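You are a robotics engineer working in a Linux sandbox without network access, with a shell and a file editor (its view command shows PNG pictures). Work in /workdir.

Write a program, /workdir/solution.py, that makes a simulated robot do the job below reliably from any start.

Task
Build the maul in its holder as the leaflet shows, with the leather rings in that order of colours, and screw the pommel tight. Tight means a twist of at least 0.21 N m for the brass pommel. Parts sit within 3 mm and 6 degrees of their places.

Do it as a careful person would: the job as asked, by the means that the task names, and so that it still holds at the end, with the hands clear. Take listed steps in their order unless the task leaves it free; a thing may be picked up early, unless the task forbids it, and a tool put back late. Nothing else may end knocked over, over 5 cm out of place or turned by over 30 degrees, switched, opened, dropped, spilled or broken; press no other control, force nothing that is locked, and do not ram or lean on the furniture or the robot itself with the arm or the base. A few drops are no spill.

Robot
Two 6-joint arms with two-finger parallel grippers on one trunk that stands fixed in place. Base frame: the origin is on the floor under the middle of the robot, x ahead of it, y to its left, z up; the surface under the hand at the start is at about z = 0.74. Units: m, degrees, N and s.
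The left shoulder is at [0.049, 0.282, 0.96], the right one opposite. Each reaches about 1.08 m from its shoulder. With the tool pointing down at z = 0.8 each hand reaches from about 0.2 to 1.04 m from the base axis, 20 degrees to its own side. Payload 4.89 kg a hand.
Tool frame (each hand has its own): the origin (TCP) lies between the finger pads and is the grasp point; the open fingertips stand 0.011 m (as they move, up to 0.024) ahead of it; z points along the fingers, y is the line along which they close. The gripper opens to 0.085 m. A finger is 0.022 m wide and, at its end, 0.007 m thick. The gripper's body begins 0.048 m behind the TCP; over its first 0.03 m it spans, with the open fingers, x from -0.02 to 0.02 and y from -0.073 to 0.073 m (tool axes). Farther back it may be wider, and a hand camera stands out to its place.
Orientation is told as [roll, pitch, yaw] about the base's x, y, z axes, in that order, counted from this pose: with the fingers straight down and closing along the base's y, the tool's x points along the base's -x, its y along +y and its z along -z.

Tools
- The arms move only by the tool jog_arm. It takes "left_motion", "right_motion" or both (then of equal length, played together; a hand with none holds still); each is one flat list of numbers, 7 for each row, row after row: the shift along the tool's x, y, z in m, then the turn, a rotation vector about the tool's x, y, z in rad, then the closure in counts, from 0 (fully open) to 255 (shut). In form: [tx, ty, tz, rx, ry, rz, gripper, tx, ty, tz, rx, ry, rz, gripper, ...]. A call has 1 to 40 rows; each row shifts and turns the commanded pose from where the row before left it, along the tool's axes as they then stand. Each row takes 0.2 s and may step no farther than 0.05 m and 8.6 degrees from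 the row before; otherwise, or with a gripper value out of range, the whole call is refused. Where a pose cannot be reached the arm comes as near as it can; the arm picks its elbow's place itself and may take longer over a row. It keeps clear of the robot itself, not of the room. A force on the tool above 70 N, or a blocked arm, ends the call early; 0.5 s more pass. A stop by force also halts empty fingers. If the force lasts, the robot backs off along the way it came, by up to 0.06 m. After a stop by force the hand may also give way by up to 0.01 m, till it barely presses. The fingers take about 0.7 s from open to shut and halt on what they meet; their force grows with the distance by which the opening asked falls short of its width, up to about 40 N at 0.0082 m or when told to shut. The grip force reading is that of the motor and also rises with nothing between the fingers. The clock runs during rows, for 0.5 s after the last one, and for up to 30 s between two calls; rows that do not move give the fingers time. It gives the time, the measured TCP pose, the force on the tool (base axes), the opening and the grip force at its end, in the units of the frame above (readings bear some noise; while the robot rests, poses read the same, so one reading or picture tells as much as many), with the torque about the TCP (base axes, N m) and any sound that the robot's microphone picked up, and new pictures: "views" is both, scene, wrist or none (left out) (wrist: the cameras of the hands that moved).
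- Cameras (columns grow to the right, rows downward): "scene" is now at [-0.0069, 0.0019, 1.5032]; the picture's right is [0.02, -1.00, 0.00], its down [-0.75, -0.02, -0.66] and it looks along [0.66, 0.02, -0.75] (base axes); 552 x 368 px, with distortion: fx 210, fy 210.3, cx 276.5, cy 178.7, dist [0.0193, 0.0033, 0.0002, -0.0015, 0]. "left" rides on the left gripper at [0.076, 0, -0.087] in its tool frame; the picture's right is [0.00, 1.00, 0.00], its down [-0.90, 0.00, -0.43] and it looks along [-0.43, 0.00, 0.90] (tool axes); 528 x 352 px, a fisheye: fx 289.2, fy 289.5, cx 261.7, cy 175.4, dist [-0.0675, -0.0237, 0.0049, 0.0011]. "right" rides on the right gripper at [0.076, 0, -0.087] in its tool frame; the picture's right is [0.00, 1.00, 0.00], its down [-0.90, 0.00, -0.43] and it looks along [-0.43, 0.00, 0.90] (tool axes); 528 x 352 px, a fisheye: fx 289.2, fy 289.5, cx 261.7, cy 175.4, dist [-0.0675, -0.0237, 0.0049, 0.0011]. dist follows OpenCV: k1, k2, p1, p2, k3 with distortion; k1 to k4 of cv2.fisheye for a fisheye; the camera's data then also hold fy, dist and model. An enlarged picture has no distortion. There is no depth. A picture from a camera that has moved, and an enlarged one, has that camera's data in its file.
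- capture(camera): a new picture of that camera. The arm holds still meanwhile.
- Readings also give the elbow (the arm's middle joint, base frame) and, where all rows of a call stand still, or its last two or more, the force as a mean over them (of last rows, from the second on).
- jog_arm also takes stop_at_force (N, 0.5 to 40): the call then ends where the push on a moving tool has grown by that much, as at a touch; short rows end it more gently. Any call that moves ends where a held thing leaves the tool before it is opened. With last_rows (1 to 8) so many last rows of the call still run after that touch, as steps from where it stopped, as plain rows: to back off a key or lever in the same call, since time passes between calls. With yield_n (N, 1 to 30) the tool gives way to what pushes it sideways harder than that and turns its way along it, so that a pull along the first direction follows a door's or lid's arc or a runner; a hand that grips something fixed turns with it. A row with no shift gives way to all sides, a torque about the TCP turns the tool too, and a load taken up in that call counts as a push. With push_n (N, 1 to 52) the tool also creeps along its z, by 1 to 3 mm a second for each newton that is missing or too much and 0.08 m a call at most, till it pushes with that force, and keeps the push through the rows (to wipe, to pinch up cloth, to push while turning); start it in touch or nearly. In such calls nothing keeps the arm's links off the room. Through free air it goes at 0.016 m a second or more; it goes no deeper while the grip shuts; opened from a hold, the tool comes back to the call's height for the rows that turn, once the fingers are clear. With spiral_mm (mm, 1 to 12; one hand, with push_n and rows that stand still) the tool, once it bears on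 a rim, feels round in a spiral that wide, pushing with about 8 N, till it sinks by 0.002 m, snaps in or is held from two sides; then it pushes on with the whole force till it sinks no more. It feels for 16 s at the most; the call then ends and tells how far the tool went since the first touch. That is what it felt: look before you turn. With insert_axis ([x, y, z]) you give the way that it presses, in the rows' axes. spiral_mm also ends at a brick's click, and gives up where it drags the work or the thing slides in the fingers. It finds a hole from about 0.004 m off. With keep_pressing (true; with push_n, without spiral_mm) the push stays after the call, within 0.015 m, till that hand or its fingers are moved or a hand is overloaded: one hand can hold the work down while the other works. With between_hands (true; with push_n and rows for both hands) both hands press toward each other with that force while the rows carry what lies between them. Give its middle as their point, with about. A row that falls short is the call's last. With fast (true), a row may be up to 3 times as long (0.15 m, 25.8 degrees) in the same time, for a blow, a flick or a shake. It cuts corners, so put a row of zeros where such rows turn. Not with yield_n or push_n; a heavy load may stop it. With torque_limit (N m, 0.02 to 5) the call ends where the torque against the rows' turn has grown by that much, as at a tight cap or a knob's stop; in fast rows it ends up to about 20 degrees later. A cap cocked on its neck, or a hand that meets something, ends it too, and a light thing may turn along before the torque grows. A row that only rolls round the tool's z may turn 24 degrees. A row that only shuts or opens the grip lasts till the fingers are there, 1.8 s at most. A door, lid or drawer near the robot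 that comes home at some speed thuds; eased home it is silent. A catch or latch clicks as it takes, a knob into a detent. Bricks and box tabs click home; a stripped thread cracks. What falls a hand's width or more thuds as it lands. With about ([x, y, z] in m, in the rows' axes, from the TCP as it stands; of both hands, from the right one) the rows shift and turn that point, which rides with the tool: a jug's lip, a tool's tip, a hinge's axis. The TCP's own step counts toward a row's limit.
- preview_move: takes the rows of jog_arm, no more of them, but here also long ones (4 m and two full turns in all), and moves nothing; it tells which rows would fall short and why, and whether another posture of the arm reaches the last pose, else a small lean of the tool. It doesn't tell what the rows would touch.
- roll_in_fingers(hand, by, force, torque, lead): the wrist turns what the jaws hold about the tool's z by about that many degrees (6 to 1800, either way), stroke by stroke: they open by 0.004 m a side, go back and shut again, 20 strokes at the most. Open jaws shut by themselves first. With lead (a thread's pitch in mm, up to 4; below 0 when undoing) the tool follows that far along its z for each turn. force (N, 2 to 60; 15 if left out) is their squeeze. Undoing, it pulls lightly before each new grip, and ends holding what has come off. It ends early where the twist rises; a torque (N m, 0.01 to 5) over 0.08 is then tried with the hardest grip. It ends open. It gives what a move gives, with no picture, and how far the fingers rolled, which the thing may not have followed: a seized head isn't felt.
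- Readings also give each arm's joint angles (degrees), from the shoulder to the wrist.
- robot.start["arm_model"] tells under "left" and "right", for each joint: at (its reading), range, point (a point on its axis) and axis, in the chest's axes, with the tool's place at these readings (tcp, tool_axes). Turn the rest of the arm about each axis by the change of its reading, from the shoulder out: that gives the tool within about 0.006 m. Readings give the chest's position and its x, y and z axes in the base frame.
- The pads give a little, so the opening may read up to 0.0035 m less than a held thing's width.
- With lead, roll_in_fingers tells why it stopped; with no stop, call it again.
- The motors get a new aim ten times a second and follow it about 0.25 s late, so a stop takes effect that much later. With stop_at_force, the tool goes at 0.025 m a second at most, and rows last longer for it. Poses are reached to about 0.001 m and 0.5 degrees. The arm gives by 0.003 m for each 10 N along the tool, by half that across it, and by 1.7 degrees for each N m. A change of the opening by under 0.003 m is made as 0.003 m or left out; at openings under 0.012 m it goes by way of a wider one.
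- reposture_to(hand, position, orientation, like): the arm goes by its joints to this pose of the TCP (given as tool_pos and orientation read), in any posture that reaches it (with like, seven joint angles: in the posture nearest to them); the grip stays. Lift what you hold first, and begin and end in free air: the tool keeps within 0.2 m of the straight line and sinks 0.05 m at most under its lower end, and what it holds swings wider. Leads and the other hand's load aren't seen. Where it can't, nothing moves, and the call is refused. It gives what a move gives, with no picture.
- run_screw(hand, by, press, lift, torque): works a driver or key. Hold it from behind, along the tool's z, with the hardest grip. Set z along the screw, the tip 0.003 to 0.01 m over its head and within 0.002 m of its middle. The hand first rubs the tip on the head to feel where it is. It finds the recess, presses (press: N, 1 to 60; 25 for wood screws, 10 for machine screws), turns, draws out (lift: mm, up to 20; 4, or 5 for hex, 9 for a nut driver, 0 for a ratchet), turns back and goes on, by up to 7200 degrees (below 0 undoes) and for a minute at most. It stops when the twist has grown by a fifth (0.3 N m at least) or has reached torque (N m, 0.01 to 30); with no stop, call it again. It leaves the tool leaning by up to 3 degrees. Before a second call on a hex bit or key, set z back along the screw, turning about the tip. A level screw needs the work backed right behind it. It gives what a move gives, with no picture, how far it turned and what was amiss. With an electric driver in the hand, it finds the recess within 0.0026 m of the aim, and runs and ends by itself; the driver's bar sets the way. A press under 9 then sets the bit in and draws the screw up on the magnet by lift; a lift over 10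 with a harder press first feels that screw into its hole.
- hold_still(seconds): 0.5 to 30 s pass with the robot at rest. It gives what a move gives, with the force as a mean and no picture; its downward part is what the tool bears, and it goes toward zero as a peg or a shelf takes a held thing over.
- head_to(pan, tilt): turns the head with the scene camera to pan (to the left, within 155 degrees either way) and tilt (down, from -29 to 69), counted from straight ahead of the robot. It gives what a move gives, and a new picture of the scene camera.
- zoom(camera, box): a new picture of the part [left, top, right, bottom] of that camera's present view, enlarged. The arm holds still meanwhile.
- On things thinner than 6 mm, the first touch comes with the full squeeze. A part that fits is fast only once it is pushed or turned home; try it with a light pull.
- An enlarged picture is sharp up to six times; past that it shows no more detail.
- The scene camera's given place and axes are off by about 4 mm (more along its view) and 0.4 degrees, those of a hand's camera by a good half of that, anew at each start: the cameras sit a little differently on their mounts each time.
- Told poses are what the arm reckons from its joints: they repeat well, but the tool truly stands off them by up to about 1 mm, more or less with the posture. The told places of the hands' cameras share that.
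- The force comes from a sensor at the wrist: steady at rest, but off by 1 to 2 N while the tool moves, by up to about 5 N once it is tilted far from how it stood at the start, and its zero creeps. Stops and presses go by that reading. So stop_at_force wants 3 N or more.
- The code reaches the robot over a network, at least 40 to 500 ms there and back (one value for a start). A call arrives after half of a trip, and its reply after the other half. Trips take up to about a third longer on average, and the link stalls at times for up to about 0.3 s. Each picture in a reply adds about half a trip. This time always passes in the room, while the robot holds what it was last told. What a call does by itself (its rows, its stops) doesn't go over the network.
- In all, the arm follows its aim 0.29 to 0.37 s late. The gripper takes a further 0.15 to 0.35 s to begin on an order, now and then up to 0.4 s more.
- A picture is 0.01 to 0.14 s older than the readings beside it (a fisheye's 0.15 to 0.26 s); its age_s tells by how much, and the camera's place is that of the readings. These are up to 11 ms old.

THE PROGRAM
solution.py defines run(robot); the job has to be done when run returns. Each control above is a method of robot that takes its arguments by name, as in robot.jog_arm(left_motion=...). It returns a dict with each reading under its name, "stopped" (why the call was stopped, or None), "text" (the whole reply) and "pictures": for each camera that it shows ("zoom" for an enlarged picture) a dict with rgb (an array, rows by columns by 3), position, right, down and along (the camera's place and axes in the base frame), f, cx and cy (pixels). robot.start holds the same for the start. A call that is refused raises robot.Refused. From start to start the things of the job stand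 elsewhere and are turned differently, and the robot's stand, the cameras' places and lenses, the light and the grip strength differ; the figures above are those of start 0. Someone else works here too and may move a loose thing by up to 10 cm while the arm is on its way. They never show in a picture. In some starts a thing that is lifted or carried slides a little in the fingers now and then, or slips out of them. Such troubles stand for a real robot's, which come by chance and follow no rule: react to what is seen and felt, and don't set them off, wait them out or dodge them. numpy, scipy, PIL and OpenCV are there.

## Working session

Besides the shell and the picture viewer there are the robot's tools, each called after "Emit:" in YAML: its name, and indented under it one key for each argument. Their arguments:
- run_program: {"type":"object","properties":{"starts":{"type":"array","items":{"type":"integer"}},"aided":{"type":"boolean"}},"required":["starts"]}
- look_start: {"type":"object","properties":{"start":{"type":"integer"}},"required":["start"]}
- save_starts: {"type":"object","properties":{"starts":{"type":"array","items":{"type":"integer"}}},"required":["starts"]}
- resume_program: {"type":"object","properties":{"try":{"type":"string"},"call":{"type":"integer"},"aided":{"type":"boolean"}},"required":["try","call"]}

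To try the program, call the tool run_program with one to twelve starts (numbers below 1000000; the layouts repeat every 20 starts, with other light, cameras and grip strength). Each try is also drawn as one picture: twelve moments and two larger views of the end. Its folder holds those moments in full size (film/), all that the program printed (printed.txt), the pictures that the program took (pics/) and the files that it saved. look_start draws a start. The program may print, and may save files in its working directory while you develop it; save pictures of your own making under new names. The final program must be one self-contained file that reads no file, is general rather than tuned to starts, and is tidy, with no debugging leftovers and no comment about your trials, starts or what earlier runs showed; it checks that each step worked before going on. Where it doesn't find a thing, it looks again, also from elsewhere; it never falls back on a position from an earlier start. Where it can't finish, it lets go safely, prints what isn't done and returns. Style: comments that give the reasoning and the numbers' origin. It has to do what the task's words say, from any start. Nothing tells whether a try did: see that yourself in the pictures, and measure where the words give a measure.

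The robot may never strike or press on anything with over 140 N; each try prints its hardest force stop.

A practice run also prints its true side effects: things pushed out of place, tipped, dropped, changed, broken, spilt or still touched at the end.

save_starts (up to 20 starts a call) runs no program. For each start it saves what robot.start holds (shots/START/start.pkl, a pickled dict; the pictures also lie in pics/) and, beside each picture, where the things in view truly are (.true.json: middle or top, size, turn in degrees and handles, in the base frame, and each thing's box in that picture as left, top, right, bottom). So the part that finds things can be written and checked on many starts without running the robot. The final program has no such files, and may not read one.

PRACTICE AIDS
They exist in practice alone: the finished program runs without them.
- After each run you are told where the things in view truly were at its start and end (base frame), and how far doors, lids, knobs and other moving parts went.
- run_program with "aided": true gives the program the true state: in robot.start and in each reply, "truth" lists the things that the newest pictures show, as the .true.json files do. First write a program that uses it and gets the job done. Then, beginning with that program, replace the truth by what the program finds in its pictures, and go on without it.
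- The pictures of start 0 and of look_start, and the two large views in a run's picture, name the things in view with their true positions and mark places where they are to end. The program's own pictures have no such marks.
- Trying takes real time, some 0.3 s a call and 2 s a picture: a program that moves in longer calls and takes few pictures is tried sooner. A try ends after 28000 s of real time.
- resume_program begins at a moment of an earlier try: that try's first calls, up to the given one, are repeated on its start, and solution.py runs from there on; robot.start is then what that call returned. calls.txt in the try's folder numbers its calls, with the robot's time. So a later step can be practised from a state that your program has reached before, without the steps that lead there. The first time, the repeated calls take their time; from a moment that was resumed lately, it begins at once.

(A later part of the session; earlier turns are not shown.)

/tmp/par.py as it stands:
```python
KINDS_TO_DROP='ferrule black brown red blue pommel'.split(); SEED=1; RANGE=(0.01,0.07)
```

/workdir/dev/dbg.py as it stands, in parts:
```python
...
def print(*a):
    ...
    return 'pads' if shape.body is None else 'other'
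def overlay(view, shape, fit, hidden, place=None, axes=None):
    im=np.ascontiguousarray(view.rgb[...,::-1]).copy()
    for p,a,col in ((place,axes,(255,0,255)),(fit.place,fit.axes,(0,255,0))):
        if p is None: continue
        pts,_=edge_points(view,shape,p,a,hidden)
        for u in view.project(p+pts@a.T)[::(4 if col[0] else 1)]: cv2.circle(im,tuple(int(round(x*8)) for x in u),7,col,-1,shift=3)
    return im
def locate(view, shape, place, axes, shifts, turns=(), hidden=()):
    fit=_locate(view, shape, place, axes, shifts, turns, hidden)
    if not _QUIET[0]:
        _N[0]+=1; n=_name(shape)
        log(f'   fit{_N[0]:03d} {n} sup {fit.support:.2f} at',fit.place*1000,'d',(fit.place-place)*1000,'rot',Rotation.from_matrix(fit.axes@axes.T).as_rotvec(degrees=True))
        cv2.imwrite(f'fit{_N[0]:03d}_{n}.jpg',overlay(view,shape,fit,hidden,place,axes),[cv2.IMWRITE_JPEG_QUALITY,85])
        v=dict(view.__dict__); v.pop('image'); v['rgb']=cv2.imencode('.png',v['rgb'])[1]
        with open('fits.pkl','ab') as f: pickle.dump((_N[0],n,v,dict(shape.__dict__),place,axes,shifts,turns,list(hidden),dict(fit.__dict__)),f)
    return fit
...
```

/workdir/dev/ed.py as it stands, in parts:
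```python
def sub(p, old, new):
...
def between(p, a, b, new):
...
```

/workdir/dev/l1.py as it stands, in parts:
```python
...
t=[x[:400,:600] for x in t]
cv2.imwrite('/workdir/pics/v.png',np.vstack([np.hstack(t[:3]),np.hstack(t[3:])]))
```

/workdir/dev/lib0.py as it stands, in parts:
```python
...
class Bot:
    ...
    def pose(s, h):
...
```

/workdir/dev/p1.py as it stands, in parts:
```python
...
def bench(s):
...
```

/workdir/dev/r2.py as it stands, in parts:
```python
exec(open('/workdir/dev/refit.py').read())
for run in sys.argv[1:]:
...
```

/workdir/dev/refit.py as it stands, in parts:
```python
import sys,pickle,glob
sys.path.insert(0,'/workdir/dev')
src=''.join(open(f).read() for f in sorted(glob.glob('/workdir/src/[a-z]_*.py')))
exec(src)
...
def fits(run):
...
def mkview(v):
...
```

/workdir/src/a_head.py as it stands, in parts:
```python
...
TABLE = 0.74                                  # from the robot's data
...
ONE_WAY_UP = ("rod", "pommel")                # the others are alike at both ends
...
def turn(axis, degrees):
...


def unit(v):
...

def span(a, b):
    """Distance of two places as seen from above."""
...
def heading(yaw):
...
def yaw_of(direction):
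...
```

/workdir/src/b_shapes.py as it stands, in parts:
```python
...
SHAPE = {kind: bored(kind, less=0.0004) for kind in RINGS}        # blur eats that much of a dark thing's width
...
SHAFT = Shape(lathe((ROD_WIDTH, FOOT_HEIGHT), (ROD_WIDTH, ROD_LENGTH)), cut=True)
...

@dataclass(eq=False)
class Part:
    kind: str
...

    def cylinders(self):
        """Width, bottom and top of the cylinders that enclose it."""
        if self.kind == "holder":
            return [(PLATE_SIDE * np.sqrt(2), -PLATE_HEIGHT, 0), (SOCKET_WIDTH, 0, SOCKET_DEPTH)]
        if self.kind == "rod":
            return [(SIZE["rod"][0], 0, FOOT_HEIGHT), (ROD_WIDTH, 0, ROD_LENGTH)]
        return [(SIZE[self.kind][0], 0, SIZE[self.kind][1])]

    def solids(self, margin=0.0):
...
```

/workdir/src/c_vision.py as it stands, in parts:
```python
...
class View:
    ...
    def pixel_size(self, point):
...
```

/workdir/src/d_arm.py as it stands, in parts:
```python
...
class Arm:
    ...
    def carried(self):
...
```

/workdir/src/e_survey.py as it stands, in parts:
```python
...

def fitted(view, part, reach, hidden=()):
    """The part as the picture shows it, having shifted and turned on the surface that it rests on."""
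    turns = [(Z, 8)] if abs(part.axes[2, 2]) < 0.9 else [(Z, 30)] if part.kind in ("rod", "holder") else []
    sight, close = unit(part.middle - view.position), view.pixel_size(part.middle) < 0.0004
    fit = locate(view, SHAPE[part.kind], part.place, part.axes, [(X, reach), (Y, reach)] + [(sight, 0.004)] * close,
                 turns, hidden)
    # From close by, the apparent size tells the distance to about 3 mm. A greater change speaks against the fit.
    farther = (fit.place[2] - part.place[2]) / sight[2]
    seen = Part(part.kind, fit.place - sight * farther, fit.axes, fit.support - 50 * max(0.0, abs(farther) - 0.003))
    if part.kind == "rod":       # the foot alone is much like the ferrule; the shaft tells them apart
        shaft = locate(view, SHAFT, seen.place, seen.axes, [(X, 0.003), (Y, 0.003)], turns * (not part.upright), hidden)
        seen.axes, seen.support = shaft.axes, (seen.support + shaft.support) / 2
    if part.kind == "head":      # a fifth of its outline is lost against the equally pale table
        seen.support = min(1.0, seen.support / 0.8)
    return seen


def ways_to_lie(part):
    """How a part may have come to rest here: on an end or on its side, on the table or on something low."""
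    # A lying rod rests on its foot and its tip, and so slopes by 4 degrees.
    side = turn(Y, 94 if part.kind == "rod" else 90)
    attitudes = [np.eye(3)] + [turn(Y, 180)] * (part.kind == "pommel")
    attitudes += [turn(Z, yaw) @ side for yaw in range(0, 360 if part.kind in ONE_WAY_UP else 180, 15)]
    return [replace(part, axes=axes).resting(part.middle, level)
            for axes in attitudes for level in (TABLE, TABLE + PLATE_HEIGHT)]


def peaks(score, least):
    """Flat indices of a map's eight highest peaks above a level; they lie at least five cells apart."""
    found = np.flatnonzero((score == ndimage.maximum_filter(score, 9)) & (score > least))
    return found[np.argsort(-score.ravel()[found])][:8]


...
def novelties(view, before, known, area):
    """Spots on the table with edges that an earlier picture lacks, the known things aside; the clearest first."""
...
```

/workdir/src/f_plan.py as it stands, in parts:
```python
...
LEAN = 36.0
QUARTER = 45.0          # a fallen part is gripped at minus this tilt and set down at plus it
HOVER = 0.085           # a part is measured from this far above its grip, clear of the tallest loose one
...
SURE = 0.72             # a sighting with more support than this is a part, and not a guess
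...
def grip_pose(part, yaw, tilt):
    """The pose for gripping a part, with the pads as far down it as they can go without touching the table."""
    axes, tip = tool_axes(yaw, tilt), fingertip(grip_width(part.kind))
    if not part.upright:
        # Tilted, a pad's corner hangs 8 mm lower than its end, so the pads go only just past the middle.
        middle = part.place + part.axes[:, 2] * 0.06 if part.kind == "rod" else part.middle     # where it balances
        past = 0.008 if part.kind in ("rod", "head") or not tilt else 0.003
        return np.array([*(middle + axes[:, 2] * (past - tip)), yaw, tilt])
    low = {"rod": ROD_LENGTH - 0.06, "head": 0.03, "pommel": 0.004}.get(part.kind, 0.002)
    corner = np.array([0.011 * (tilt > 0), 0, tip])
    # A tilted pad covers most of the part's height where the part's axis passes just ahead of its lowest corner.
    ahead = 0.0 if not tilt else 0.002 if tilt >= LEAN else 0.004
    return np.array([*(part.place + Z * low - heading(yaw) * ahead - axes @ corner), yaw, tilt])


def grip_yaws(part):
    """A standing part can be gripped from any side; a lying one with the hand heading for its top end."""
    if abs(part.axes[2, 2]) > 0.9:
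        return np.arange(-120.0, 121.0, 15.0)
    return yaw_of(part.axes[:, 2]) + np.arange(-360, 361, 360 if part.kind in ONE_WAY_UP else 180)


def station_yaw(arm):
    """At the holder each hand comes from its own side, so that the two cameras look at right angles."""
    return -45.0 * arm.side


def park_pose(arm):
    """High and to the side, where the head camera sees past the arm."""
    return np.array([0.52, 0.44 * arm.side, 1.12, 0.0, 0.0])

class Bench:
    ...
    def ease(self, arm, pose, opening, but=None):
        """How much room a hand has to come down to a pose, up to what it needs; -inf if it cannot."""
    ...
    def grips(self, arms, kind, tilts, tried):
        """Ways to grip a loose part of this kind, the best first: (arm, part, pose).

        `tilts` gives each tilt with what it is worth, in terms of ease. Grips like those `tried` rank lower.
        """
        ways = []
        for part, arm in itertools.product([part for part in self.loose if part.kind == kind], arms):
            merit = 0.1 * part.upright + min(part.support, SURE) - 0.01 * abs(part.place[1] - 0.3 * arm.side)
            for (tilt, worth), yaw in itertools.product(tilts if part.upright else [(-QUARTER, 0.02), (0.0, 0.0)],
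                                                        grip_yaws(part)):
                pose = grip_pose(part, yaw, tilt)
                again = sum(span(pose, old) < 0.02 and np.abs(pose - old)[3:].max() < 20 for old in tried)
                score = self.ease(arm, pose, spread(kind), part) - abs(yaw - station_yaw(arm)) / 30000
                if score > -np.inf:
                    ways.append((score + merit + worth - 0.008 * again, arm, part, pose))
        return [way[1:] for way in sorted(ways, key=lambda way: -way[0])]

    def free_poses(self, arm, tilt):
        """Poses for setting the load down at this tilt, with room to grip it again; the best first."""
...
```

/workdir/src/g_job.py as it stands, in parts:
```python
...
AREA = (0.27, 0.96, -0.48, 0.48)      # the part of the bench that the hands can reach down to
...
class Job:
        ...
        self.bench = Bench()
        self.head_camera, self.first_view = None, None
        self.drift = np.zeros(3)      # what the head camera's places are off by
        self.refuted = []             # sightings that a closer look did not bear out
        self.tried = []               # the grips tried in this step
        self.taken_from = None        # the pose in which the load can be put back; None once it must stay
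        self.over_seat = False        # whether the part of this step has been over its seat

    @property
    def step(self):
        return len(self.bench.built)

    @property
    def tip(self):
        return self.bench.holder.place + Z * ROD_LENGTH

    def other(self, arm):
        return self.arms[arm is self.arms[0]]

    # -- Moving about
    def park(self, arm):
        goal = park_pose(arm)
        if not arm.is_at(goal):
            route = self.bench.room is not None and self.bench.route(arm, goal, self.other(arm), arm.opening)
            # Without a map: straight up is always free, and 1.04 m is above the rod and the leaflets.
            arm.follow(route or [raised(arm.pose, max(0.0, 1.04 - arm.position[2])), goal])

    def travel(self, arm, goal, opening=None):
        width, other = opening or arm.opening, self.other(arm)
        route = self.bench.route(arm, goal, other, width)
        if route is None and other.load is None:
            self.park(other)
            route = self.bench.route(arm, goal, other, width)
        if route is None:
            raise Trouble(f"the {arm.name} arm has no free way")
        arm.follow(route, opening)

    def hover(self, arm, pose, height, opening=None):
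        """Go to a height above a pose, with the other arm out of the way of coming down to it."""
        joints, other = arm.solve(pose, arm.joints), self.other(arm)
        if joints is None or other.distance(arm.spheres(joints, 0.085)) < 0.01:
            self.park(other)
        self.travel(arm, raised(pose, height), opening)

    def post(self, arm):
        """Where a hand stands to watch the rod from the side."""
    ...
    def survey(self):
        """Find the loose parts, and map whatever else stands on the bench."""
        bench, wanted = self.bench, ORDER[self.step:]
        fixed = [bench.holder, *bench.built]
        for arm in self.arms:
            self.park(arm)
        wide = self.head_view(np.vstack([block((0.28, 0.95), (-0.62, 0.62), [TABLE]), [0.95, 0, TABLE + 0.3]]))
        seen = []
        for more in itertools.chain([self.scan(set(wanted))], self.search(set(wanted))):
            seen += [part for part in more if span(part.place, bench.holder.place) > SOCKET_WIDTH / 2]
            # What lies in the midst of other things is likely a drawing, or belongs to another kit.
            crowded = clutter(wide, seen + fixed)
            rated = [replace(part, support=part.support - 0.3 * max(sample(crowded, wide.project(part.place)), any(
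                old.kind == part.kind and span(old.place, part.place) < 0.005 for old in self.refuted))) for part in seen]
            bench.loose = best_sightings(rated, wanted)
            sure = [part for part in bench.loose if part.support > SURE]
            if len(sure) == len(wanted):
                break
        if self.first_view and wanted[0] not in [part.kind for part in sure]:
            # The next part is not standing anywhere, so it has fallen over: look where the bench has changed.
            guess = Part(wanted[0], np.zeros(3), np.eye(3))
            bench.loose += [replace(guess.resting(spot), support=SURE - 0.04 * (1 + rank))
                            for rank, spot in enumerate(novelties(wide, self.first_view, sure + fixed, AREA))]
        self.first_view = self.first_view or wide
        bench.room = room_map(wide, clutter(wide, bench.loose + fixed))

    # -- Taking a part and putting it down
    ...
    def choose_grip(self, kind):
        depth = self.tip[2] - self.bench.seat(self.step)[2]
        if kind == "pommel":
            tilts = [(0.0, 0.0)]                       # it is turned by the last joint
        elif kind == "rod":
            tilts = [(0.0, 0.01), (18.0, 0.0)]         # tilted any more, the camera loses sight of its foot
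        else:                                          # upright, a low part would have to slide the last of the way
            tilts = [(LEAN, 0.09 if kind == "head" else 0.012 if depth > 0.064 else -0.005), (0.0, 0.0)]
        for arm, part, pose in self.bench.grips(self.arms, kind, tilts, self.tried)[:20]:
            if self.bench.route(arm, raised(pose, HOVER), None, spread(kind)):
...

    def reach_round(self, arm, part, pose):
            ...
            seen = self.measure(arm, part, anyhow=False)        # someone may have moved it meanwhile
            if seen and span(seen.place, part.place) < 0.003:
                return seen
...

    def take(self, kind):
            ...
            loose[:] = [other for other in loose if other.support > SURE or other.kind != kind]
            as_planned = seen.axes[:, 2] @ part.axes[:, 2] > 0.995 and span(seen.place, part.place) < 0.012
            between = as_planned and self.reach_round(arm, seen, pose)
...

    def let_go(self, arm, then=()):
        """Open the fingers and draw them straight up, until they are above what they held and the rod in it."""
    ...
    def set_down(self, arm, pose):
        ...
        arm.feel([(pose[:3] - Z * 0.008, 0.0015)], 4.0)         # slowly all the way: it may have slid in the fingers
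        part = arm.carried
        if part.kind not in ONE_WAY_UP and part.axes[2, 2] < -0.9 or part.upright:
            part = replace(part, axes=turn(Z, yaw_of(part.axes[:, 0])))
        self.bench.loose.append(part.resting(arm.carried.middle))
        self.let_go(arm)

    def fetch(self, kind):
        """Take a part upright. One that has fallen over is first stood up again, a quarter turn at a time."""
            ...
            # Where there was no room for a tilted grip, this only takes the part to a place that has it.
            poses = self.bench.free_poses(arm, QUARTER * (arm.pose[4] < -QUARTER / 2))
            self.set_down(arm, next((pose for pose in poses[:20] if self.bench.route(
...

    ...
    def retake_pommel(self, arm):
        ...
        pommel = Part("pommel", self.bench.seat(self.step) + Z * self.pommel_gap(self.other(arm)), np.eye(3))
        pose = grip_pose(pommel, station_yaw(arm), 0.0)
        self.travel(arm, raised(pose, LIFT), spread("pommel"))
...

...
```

```bash
cd /workdir; cp -r src dev/src_v2; cat > /tmp/e.py <<'E'
import sys; sys.path.insert(0,'/workdir/dev')
from ed import *
between('b_shapes.py','''    @property
    def upright(self):''','''    def cylinders(self):''','''    @property
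    def upright(self):
        return self.axes[2, 2] > PLUMB

    @property
    def on_end(self):
        return abs(self.axes[2, 2]) > PLUMB

    @property
    def middle(self):
        """The middle of its bulk; of the rod, that of the foot."""
        return self.place + self.axes[:, 2] * self.cylinders()[0][2] / 2

    @property
    def lowest(self):
        return np.vstack(self.solids())[:, 2].min()

    def resting(self, spot, level=TABLE):
        """The part in the same attitude, with its middle over a spot and its lowest point at a level."""
        return replace(self, place=self.place + [*(spot - self.middle)[:2], level - self.lowest])

    def settled(self):
        """The part standing exactly on end if it nearly does; one that is alike at both ends then counts as upright."""
        if not self.on_end:
            return self
        flipped = self.kind in ONE_WAY_UP and not self.upright
        axes = turn(Z, yaw_of(self.axes[:, 0])) @ turn(X, 180 * flipped)
        return replace(self, axes=axes, place=self.middle - axes[:, 2] * self.cylinders()[0][2] / 2)

''')
sub('b_shapes.py','''@dataclass(eq=False)
class Part:''','''PLUMB = np.cos(np.radians(8))     # closing pads straighten a part that leans less than this


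@dataclass(eq=False)
class Part:''')
between('e_survey.py','def fitted(','def peaks','''def fitted(view, part, reach, hidden=()):
    """The part as the picture shows it. One on end keeps its level; any other may lean on something."""
    sight, close = unit(part.middle - view.position), view.pixel_size(part.middle) < 0.0004
    if part.on_end:
        turns, depth = [(Z, 30)] * (part.kind in ("rod", "holder")), [(sight, 0.004)] * close
    else:
        turns, depth = [(Z, 15), (unit(np.cross(Z, part.axes[:, 2])), 15), (heading(yaw_of(part.axes[:, 2])), 10)], [(sight, 0.015)]
    fit = locate(view, SHAPE[part.kind], part.place, part.axes, [(X, reach), (Y, reach), *depth], turns, hidden)
    seen = Part(part.kind, fit.place, fit.axes, fit.support).settled()
    # From close by, the apparent size tells the distance to about 3 mm. Needing more speaks against the fit.
    farther = (seen.lowest - part.lowest if part.on_end else min(0.0, seen.lowest - TABLE)) / sight[2]
    seen.place, seen.support = seen.place - sight * farther, seen.support - 50 * max(0.0, abs(farther) - 0.003)
    if part.kind == "rod":       # the foot alone is much like the ferrule; the shaft tells them apart
        shaft = locate(view, SHAFT, seen.place, seen.axes, [(X, 0.003), (Y, 0.003)], turns[:2] * (not part.on_end), hidden)
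        seen.axes, seen.support = shaft.axes, (seen.support + shaft.support) / 2
    if part.kind == "head":      # a fifth of its outline is lost against the equally pale table
        seen.support = min(1.0, seen.support / 0.8)
    return seen


def ways_to_lie(part):
    """Attitudes in which a part may have come to rest here, close enough together for a fit to reach any other."""
    leans = {"rod": [0, 92], "pommel": [0, 18, 54, 90, 126, 162, 180]}.get(part.kind, [0, 18, 42, 66, 90])
    return [replace(part, axes=turn(Z, yaw) @ turn(Y, lean)).resting(part.middle, TABLE + 0.004 * bool(lean % 180))
            for lean in leans for yaw in (range(0, 360, 30) if lean % 180 else [0])]


''')
between('f_plan.py','    if not part.upright:\n        # Tilted','    low = {"rod"','''    if not part.upright:
        # Tilted, a pad's corner hangs 8 mm lower than its end, so the pads go only just past the middle.
        middle = part.place + part.axes[:, 2] * 0.06 if part.kind == "rod" else part.middle     # where it balances
        past = 0.008 if part.kind in ("rod", "head") else 0.003 if tilt else 0.005
        return np.array([*(middle + axes[:, 2] * (past - tip)), yaw, tilt])
''')
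between('f_plan.py','def grip_yaws','def station_yaw','''def grip_yaws(part):
    """A part on end can be gripped from any side; any other only where the pads close across its level diameter."""
    if part.on_end:
        return np.arange(-120.0, 121.0, 15.0)
    return yaw_of(part.axes[:, 2]) + np.arange(-360, 361, 180)


def righting(part, yaw, tilt):
    """The change of the hand's tilt that stands a fallen part up, or at least lays it on its side; else 0."""
    lean = np.degrees(np.arctan2(part.axes[:, 2] @ heading(yaw), part.axes[2, 2]))
    ends = (0, 90, -90, 270, -270) if part.kind in ONE_WAY_UP else (0, 180, -180)
    return next((lean - end for end in ends if abs(tilt + lean - end) < QUARTER + 6), 0.0)


''')
sub('f_plan.py','''QUARTER = 45.0          # a fallen part is gripped at minus this tilt and set down at plus it''','''QUARTER = 45.0          # from this tilt one way to the same the other way, a lying part is stood up''')
between('f_plan.py','            for (tilt, worth), yaw in itertools.product(','                pose = grip_pose','''            for yaw, tilt in itertools.product(grip_yaws(part), tilts if part.upright else (0.0, -QUARTER, QUARTER)):
                worth = tilts[tilt] if part.upright else 0.02 * (abs(righting(part, yaw, tilt)) > 8) - abs(tilt) / 9000
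''')
sub('f_plan.py','''`tilts` gives each tilt with what it is worth, in terms of ease.''','''`tilts` maps each tilt to what it is worth, in terms of ease.''')
between('g_job.py','''        if kind == "pommel":
            tilts =''','        for arm, part, pose in self.bench.grips','''        if kind == "pommel":
            tilts = {0.0: 0.0}                         # it is turned by the last joint
        elif kind == "rod":
            tilts = {0.0: 0.01, 18.0: 0.0}             # tilted any more, the camera loses sight of its foot
        else:                                          # upright, a low part would have to slide the last of the way
            tilts = {0.0: 0.0, LEAN: 0.09 if kind == "head" else 0.012 if depth > 0.064 else -0.005}
''')
between('g_job.py','''        part = arm.carried
        if part.kind not in ONE_WAY_UP and''','''        self.let_go(arm)

    def fetch''','''        self.bench.loose.append(arm.carried.settled().resting(arm.carried.middle))
''')
sub('g_job.py','''            poses = self.bench.free_poses(arm, QUARTER * (arm.pose[4] < -QUARTER / 2))''','''            poses = self.bench.free_poses(arm, arm.pose[4] + righting(arm.carried, *arm.pose[3:]))''')
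sub('g_job.py','''if seen and span(seen.place, part.place) < 0.003:''','''if seen and span(seen.middle, part.middle) < 0.004:''')
sub('g_job.py','''> 0.995 and span(seen.place, part.place) < 0.012''','''> PLUMB and span(seen.middle, part.middle) < 0.012''')
between('g_job.py','''            # The next part is not standing anywhere''','''        self.first_view = self.first_view''','''            # The next part is not standing anywhere, so it has fallen over: look where the bench has
            # changed, and then where the maul hides the bench from the head camera.
            behind = bench.holder.place + np.outer((0.055, 0.09, 0.125), heading(yaw_of(self.tip - wide.position)))
            guess = Part(wanted[0], np.zeros(3), np.eye(3))
            bench.loose += [replace(guess.resting(spot), support=SURE - 0.04 * (1 + rank)) for rank, spot in
                            enumerate([*novelties(wide, self.first_view, sure + bench.built, AREA), *behind])]
''')
E
python3 /tmp/e.py; cat > dev/r3.py <<'E'
exec(open('/workdir/dev/refit.py').read())
import time
exec('def overlay'+open('/workdir/dev/dbg.py').read().split('def overlay')[1].split('def locate')[0])
tiles=[]
for run in sys.argv[1:]:
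  last=None
  for n,name,v,sh,place,axes,shifts,turns,hidden,fit in fits(run):
    if name in SHAPE and name!='holder' and abs(place[2]-0.74)<1e-4 and axes[2,2]>0.99 and shifts[0][0][0]==1 and shifts[0][1]>0.01:
        key=(name,tuple(np.round(v['position'],4)))
        if key==last: continue
        last=key
        if fit['support']>0.93: continue
        view=mkview(v); p=Part(name,place,axes); f=fitted(view,p,shifts[0][1],hidden)
        if f.support>=0.8: continue
        t=time.time(); al=sorted((fitted(view,w,shifts[0][1],hidden) for w in ways_to_lie(p)),key=lambda w:-w.support); b=al[0]
        print(run,n,name,f'first {f.support:.2f} best',' '.join(f'{a.support:.2f}/{np.degrees(np.arccos(a.axes[2,2])):.0f}' for a in al[:4]),b.middle*1000,f'low {b.lowest*1000:.0f} {time.time()-t:.0f}s',flush=True)
        im=overlay(view,SHAPE[name],b,hidden); im=cv2.resize(im,(300,300)); cv2.putText(im,f'{run[-2:]} {n} {name} {b.support:.2f}',(2,15),0,0.5,(0,255,255),1); tiles.append(im)
while len(tiles)%6: tiles.append(tiles[0]*0)
cv2.imwrite('/workdir/pics/v.png',np.vstack([np.hstack(tiles[i:i+6]) for i in range(0,len(tiles),6)]))
E
timeout 570 python3 dev/r3.py 025_start16 025_start17 025_start18 025_start19 018_start4 017_start7
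```

```text
025_start16 37 black first 0.30 best 0.97/22 0.62/21 0.55/15 0.47/69 [527.49  14.79 750.87] low 740 14s
025_start16 80 brown first 0.74 best 0.74/0 0.64/nan 0.44/12 0.43/14 [517.34 -15.56 745.5 ] low 740 14s
025_start16 107 brown first 0.47 best 0.47/0 0.25/42 0.25/42 0.23/15 [516.76 -15.37 745.5 ] low 740 13s
025_start16 116 red first 0.30 best 0.93/18 0.91/18 0.89/19 0.84/24 [393.76  30.46 751.42] low 741 14s
025_start16 143 red first 0.72 best 0.74/0 0.72/0 0.68/0 0.56/nan [413.79   2.18 746.08] low 741 14s
025_start16 170 red first 0.42 best 0.42/0 0.25/90 0.25/94 0.24/17 [413.95   1.87 745.5 ] low 740 13s
025_start16 229 brown first 0.07 best 0.15/87 0.14/84 0.14/95 0.14/88 [701.01  -7.28 830.8 ] low 814 14s
025_start16 291 black first 0.78 best 0.81/0 0.80/0 0.78/0 0.71/0 [528.16  17.08 745.5 ] low 740 15s
025_start16 293 black first 0.79 best 0.80/0 0.79/0 0.64/0 0.61/0 [715.08 147.25 745.5 ] low 740 14s
025_start17 132 ferrule first 0.13 best 0.94/19 0.48/11 0.41/40 0.41/11 [661.23  65.59 764.52] low 753 14s
025_start17 159 ferrule first 0.24 best 0.59/22 0.56/14 0.56/92 0.55/20 [660.83  65.57 763.88] low 751 13s
025_start17 186 ferrule first 0.15 best 0.41/61 0.38/69 0.36/88 0.35/91 [644.25  97.24 771.8 ] low 752 8s
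025_start17 213 ferrule first 0.01 best 0.08/46 0.06/76 0.06/68 0.05/66 [424.06 127.51 761.18] low 743 8s
025_start17 240 ferrule first 0.06 best 0.44/88 0.44/92 0.41/92 0.32/87 [285.22 471.47 774.99] low 755 9s
025_start17 267 ferrule first 0.08 best 0.39/40 0.23/38 0.20/29 0.20/22 [681.15 130.63 771.52] low 754 8s
025_start17 294 ferrule first 0.01 best 0.45/42 0.38/45 0.38/45 0.31/45 [ 662.83 -269.8   772.73] low 755 9s
025_start17 321 ferrule first 0.06 best 0.29/62 0.24/32 0.20/92 0.20/61 [641.87 248.99 765.39] low 745 8s
025_start17 348 ferrule first 0.07 best 0.22/60 0.21/42 0.19/20 0.17/21 [529.79 -24.11 764.89] low 745 8s
025_start17 375 ferrule first 0.20 best 0.31/65 0.29/43 0.28/84 0.28/91 [648.36  97.36 766.06] low 746 9s
025_start17 402 ferrule first 0.13 best 0.38/39 0.26/31 0.21/82 0.21/84 [682.5  121.33 762.76] low 746 8s
025_start17 429 ferrule first 0.03 best 0.17/113 0.09/62 0.09/113 0.08/65 [ 754.48 -204.49  760.88] low 741 9s
025_start17 456 ferrule first -0.07 best 0.44/67 0.40/67 0.37/89 0.36/91 [633.31 100.01 781.04] low 761 8s
025_start17 483 ferrule first 0.03 best 0.10/43 0.10/38 0.09/25 0.07/41 [ 332.34 -227.22  757.6 ] low 740 8s
025_start17 510 ferrule first 0.02 best 0.23/117 0.21/62 0.17/62 0.17/63 [492.92  92.83 764.25] low 744 8s
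025_start17 537 ferrule first 0.09 best 0.29/63 0.28/97 0.28/84 0.26/95 [643.41  89.15 762.99] low 743 9s
025_start17 564 ferrule first 0.11 best 0.35/40 0.34/42 0.30/70 0.27/33 [697.17 133.22 775.44] low 758 8s
025_start17 591 ferrule first 0.05 best 0.40/67 0.39/67 0.39/112 0.39/112 [ 742.25 -307.22  771.34] low 751 9s
025_start17 618 ferrule first -0.08 best 0.37/63 0.33/64 0.33/88 0.32/88 [652.7   89.54 761.54] low 741 9s
025_start17 645 ferrule first 0.09 best 0.27/41 0.26/41 0.25/48 0.22/41 [ 267.05 -231.33  807.61] low 790 9s
025_start17 672 ferrule first 0.06 best 0.39/62 0.39/63 0.38/62 0.38/62 [322.21 516.49 806.81] low 787 9s
025_start17 699 ferrule first 0.03 best 0.10/47 0.10/61 0.09/95 0.09/77 [ 528.88 -123.36  763.65] low 745 9s
025_start17 726 ferrule first 0.00 best 0.09/94 0.09/88 0.07/41 0.07/36 [629.18 245.49 766.07] low 746 9s
025_start17 753 ferrule first 0.09 best 0.52/36 0.52/35 0.51/36 0.38/39 [ 667.42 -261.1   773.13] low 757 9s
025_start17 780 ferrule first 0.00 best 0.03/66 0.02/43 0.02/66 0.02/66 [397.45 432.99 764.59] low 744 8s
025_start17 807 ferrule first 0.01 best 0.16/37 0.14/40 0.11/40 0.10/89 [446.07 159.81 758.82] low 742 8s
025_start18 23 rod first 0.73 best 0.73/0 0.48/91 0.37/103 0.36/92 [604.93  14.13 746.25] low 740 4s
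025_start18 145 black first 0.74 best 0.74/0 0.43/38 0.37/41 0.34/35 [771.86 236.58 745.5 ] low 740 13s
025_start18 147 black first 0.20 best 0.46/36 0.43/9 0.42/14 0.40/36 [752.79 -79.8  761.96] low 748 14s
025_start18 148 black first 0.05 best 0.13/17 0.11/15 0.11/19 0.10/43 [763.71 -83.55 755.49] low 746 13s
025_start18 219 red first 0.27 best 0.52/47 0.40/48 0.37/48 0.27/0 [839.45  96.12 769.53] low 753 9s
025_start18 246 red first 0.18 best 0.47/47 0.41/48 0.39/46 0.26/42 [834.68  89.81 775.57] low 759 9s
025_start18 273 red first 0.15 best 0.46/47 0.45/48 0.35/47 0.26/94 [840.16  99.62 768.65] low 752 8s
025_start18 300 red first 0.18 best 0.42/86 0.36/89 0.35/44 0.34/68 [816.25  79.91 765.49] low 747 9s
025_start18 327 red first 0.18 best 0.34/45 0.32/89 0.30/44 0.30/46 [711.63 115.91 771.46] low 755 8s
025_start18 354 red first 0.14 best 0.35/47 0.35/45 0.34/87 0.34/89 [839.98  97.31 773.89] low 757 9s
025_start18 381 red first 0.14 best 0.24/40 0.24/61 0.23/60 0.21/87 [845.1  106.08 762.39] low 747 8s
025_start18 408 red first 0.06 best 0.18/88 0.17/43 0.17/66 0.17/63 [834.7  234.81 763.53] low 745 8s
025_start18 435 red first 0.18 best 0.42/47 0.42/47 0.36/45 0.26/38 [841.72 101.65 765.78] low 749 8s
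025_start19 72 blue first 0.76 best 0.76/0 0.62/0 0.60/0 0.42/9 [420.36 -80.01 745.5 ] low 740 13s
025_start19 99 blue first 0.54 best 0.54/0 0.39/18 0.33/41 0.33/31 [419.9  -80.13 745.5 ] low 740 14s
025_start19 100 blue first 0.76 best 0.79/0 0.76/0 0.46/9 0.42/12 [420.08 -80.07 745.79] low 740 14s
025_start19 127 blue first 0.53 best 0.53/0 0.38/18 0.36/41 0.33/62 [420.5  -79.84 745.5 ] low 740 13s
025_start19 150 brown first 0.51 best 1.00/21 1.00/22 1.00/23 0.98/17 [663.51 417.11 752.86] low 742 14s
025_start19 177 brown first 0.29 best 0.93/20 0.93/19 0.93/19 0.93/19 [664.09 418.13 750.9 ] low 740 14s/workdir/dev/r3.py:16: RuntimeWarning: invalid value encountered in arccos
  print(run,n,name,f'first {f.support:.2f} best',' '.join(f'{a.support:.2f}/{np.degrees(np.arccos(a.axes[2,2])):.0f}' for a in al[:4]),b.middle*1000,f'low {b.lowest*1000:.0f} {time.time()-t:.0f}s',flush=True)
```

```bash
cd /workdir && ls && ls src dev && wc -l src/* && cat mk.sh && cat dev/mkdrop.sh
```

```text
dev
mk.sh
pics
runs
shots
solution.py
src
start0
dev:
base.py
cal.pkl
cal1.py
cal2.py
cal3.py
calf.pkl
dbg.py
drop.py
e1.py
e2.py
e3.py
e4.py
e5.py
e6.py
e7.py
e8.py
ed.py
fit0.py
geo.py
k1.py
l1.py
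lib0.py
lib1.py
mkdrop.sh
mont.py
p1.py
p2.py
p3.py
r1.py
r2.py
r3.py
refit.py
s1.py
s2.py
s3.py
s4.py
s5.py
s6.py
slides.py
src_v1
src_v2

src:
a_head.py
b_shapes.py
c_vision.py
d_arm.py
e_survey.py
f_plan.py
g_job.py
   85 src/a_head.py
  126 src/b_shapes.py
  174 src/c_vision.py
  254 src/d_arm.py
  127 src/e_survey.py
  160 src/f_plan.py
  489 src/g_job.py
 1415 total
#!/bin/sh
cd /workdir; cat src/[a-z]_*.py "$@" > solution.py; python3 -c "import ast;ast.parse(open('/workdir/solution.py').read())"
#!/bin/sh
# kinds seed lo hi
echo "KINDS_TO_DROP='$1'.split(); SEED=$2; RANGE=($3,$4)" > /tmp/par.py
/workdir/mk.sh dev/dbg.py /tmp/par.py dev/drop.py
```

```bash
cd /workdir && cat src/a_head.py src/b_*.py
```

```text
"""Build the stacked leather maul in its holder and screw the pommel tight.

The head camera finds the parts and whatever stands around them. A hand camera then measures
each part before it is gripped. The fits are close (0.4 mm a side), so each part is lined up by
comparing it with the rod, or the rod with the socket, within the same picture: errors of the
cameras' and the arms' told places cancel that way. Parts are led down to their seats, not dropped.

Lengths are in m and angles in degrees. A hand's pose is [x, y, z, yaw, tilt]; at a positive tilt
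the fingers lean towards the yaw's direction and the camera hangs underneath.
"""
import functools
import itertools
from dataclasses import dataclass, replace

import cv2
import numpy as np
from scipy import ndimage
from scipy.optimize import least_squares
from scipy.spatial.transform import Rotation

# ---- The kit, measured in close-up pictures ----------------------------------------------------
TABLE = 0.74                                  # from the robot's data
PLATE_SIDE, PLATE_HEIGHT = 0.110, 0.012       # the holder's wooden plate
SOCKET_WIDTH, SOCKET_DEPTH, SOCKET_FLATS = 0.072, 0.011, 0.0368
FOOT_FLATS, FOOT_HEIGHT = 0.036, 0.0125       # the rod's hexagonal brass foot
ROD_WIDTH, ROD_LENGTH, BORE = 0.010, 0.199, 0.0108
PITCH = 1.5                                   # mm, of the M10 thread
RING_HEIGHT = 0.011
SIZE = {                                      # width, height
    "rod": (0.0416, ROD_LENGTH), "head": (0.054, 0.062), "ferrule": (0.039, 0.012),
    "black": (0.031, RING_HEIGHT), "brown": (0.034, RING_HEIGHT), "red": (0.036, RING_HEIGHT),
    "blue": (0.037, RING_HEIGHT), "pommel": (0.032, 0.024)}
# The leaflet's steps, from the bottom up.
ORDER = ["rod", "head", "ferrule", "black", "brown", "brown", "red", "blue", "red", "brown", "brown", "black",
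         "pommel"]

RINGS = ("black", "brown", "red", "blue")
ONE_WAY_UP = ("rod", "pommel")                # the others are alike at both ends
NAME = {kind: kind + " ring" * (kind in RINGS) for kind in ORDER}
# Colours as logarithms against the bare table: brightness, red over green, green over blue.
COLOUR = {"black": (-1.45, 0.03, -0.02), "brown": (-1.05, 0.46, 0.33), "red": (-1.05, 1.05, 0.08),
          "blue": (-0.85, -0.45, -0.47), "head": (0.16, 0.0, 0.03), "holder": (-1.0, -0.03, -0.05),
          "ferrule": (-0.5, 0.22, 0.75), "rod": (-0.5, 0.21, 0.72), "pommel": (-0.35, 0.17, 0.56)}

X, Y, Z = np.eye(3)


class Trouble(Exception):
    """A step did not work out; the caller may try it again."""


def turn(axis, degrees):
    return Rotation.from_rotvec(np.radians(degrees) * np.asarray(axis, float)).as_matrix()


def unit(v):
    return v / (np.linalg.norm(v, axis=-1, keepdims=True) + 1e-12)


def span(a, b):
    """Distance of two places as seen from above."""
    return float(np.hypot(a[0] - b[0], a[1] - b[1]))


def tool_axes(yaw, tilt, roll=0.0):
    return turn(Z, yaw) @ turn(Y, -tilt) @ turn(X, roll) @ np.diag([-1.0, 1.0, -1.0])


def heading(yaw):
    return turn(Z, yaw)[:, 0]


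def yaw_of(direction):
    return float(np.degrees(np.arctan2(direction[1], direction[0])))


def raised(pose, by):
    return pose + [0, 0, by, 0, 0]


def fingertip(width):
    """How far the tips stand ahead of the TCP: they swing on links of 57 mm, 11 mm ahead when open."""
    return np.sqrt(0.05715 ** 2 - (width / 2 - 0.0056) ** 2) - 0.0327


# ---- Shapes: what a thing's edges are, about the middle of its underside -------------------------
def circle(width, z, n=48):
    a = np.linspace(0, 2 * np.pi, n + 1)
    return np.stack([width / 2 * np.cos(a), width / 2 * np.sin(a), np.full(n + 1, z)], 1)


def hexagon(flats, z):
    return circle(flats * 2 / np.sqrt(3), z, 6) @ turn(Z, 30).T


def lathe(*profile):
    return np.vstack([circle(width, z) for width, z in profile])


def block(xs, ys, zs):
    return np.array(list(itertools.product(xs, ys, zs)), float)


@dataclass
class Shape:
    body: np.ndarray = None      # points whose hull gives the outline
    lines: tuple = ()            # further edges, on its end faces
    hollow: np.ndarray = None    # points whose hull holds no usable edges
    cut: bool = False            # whether the thing goes on below the body's lowest points


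def bored(kind, chamfer=0.0, less=0.0):
    width, height = SIZE[kind][0] - less, SIZE[kind][1]
    face = width - 2 * chamfer
    return Shape(lathe((face, 0), (width, chamfer), (width, height - chamfer), (face, height)),
                 tuple(circle(across, z) for across in (BORE, face) for z in (0, height)))


SHAPE = {kind: bored(kind, less=0.0004) for kind in RINGS}        # blur eats that much of a dark thing's width
SHAPE["head"] = bored("head", 0.0025)
SHAPE["ferrule"] = bored("ferrule", 0.001)
SHAPE["pommel"] = Shape(lathe((0.029, 0), (0.0317, 0.0015), (0.0317, 0.016), (0.028, 0.0205), (0.020, 0.0232),
                              (0.008, 0.024)), (circle(BORE, 0), circle(0.029, 0)))
SHAPE["rod"] = Shape(np.vstack([hexagon(FOOT_FLATS, 0), hexagon(FOOT_FLATS, FOOT_HEIGHT)]),
                     (hexagon(FOOT_FLATS, FOOT_HEIGHT),), hollow=lathe((0.015, FOOT_HEIGHT), (0.022, ROD_LENGTH)))
SHAPE["holder"] = Shape(lathe((SOCKET_WIDTH, 0), (SOCKET_WIDTH, SOCKET_DEPTH)),      # the socket on its plate
                        (hexagon(SOCKET_FLATS, SOCKET_DEPTH),))
SHAFT = Shape(lathe((ROD_WIDTH, FOOT_HEIGHT), (ROD_WIDTH, ROD_LENGTH)), cut=True)


def rod_end(length):
    """So much of the rod's chamfered end, about the middle of its tip."""
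    return Shape(lathe((0.008, 0), (0.0098, -0.001), (0.0098, -length)), (circle(0.008, 0),), cut=True)


def pad_edges(width):
    """The edges of the finger pads that a hand's own camera sees against the room (tool axes).

    A pad is 22 mm wide and 6.5 mm thick, and its corners are rounded by 5 mm.
    """
    tip, lines = fingertip(width), []
    for side in (1, -1):
        inner, outer = side * width / 2, side * (width / 2 + 0.0065)
        lines += [[[0.005, inner, tip], [-0.005, inner, tip]],
                  [[-0.011, inner, tip - 0.007], [-0.011, inner, tip - 0.030]],
                  [[0.0101, inner + side * 0.001, tip - 0.0022], [0.0101, outer - side * 0.0005, tip - 0.0022]],
                  [[0.011, outer, tip - 0.0055], [0.011, outer, tip - 0.009]]]
    return Shape(lines=tuple(np.array(line) for line in lines))


def grip_width(kind):
    return ROD_WIDTH if kind == "rod" else SIZE[kind][0]


PLUMB = np.cos(np.radians(8))     # closing pads straighten a part that leans less than this


@dataclass(eq=False)
class Part:
    kind: str
    place: np.ndarray            # the middle of its underside
    axes: np.ndarray
    support: float = 1.0

    @property
    def upright(self):
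        return self.axes[2, 2] > PLUMB

    @property
    def on_end(self):
        return abs(self.axes[2, 2]) > PLUMB

    @property
    def middle(self):
        """The middle of its bulk; of the rod, that of the foot."""
        return self.place + self.axes[:, 2] * self.cylinders()[0][2] / 2

    @property
    def lowest(self):
        return np.vstack(self.solids())[:, 2].min()

    def resting(self, spot, level=TABLE):
        """The part in the same attitude, with its middle over a spot and its lowest point at a level."""
        return replace(self, place=self.place + [*(spot - self.middle)[:2], level - self.lowest])

    def settled(self):
        """The part standing exactly on end if it nearly does; one that is alike at both ends then counts as upright."""
        if not self.on_end:
            return self
        flipped = self.kind in ONE_WAY_UP and not self.upright
        axes = turn(Z, yaw_of(self.axes[:, 0])) @ turn(X, 180 * flipped)
        return replace(self, axes=axes, place=self.middle - axes[:, 2] * self.cylinders()[0][2] / 2)

    def cylinders(self):
        """Width, bottom and top of the cylinders that enclose it."""
        if self.kind == "holder":
            return [(PLATE_SIDE * np.sqrt(2), -PLATE_HEIGHT, 0), (SOCKET_WIDTH, 0, SOCKET_DEPTH)]
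        if self.kind == "rod":
            return [(SIZE["rod"][0], 0, FOOT_HEIGHT), (ROD_WIDTH, 0, ROD_LENGTH)]
        return [(SIZE[self.kind][0], 0, SIZE[self.kind][1])]

    def solids(self, margin=0.0):
        return [self.place + lathe((width + 2 * margin, low - margin), (width + 2 * margin, top + margin)) @ self.axes.T
                for width, low, top in self.cylinders()]

    def distance(self, points):
        x, y, z = ((points - self.place) @ self.axes).T
        return np.min([np.hypot(np.maximum(np.hypot(x, y) - width / 2, 0), z - np.clip(z, low, top))
                       for width, low, top in self.cylinders()], axis=0)
```

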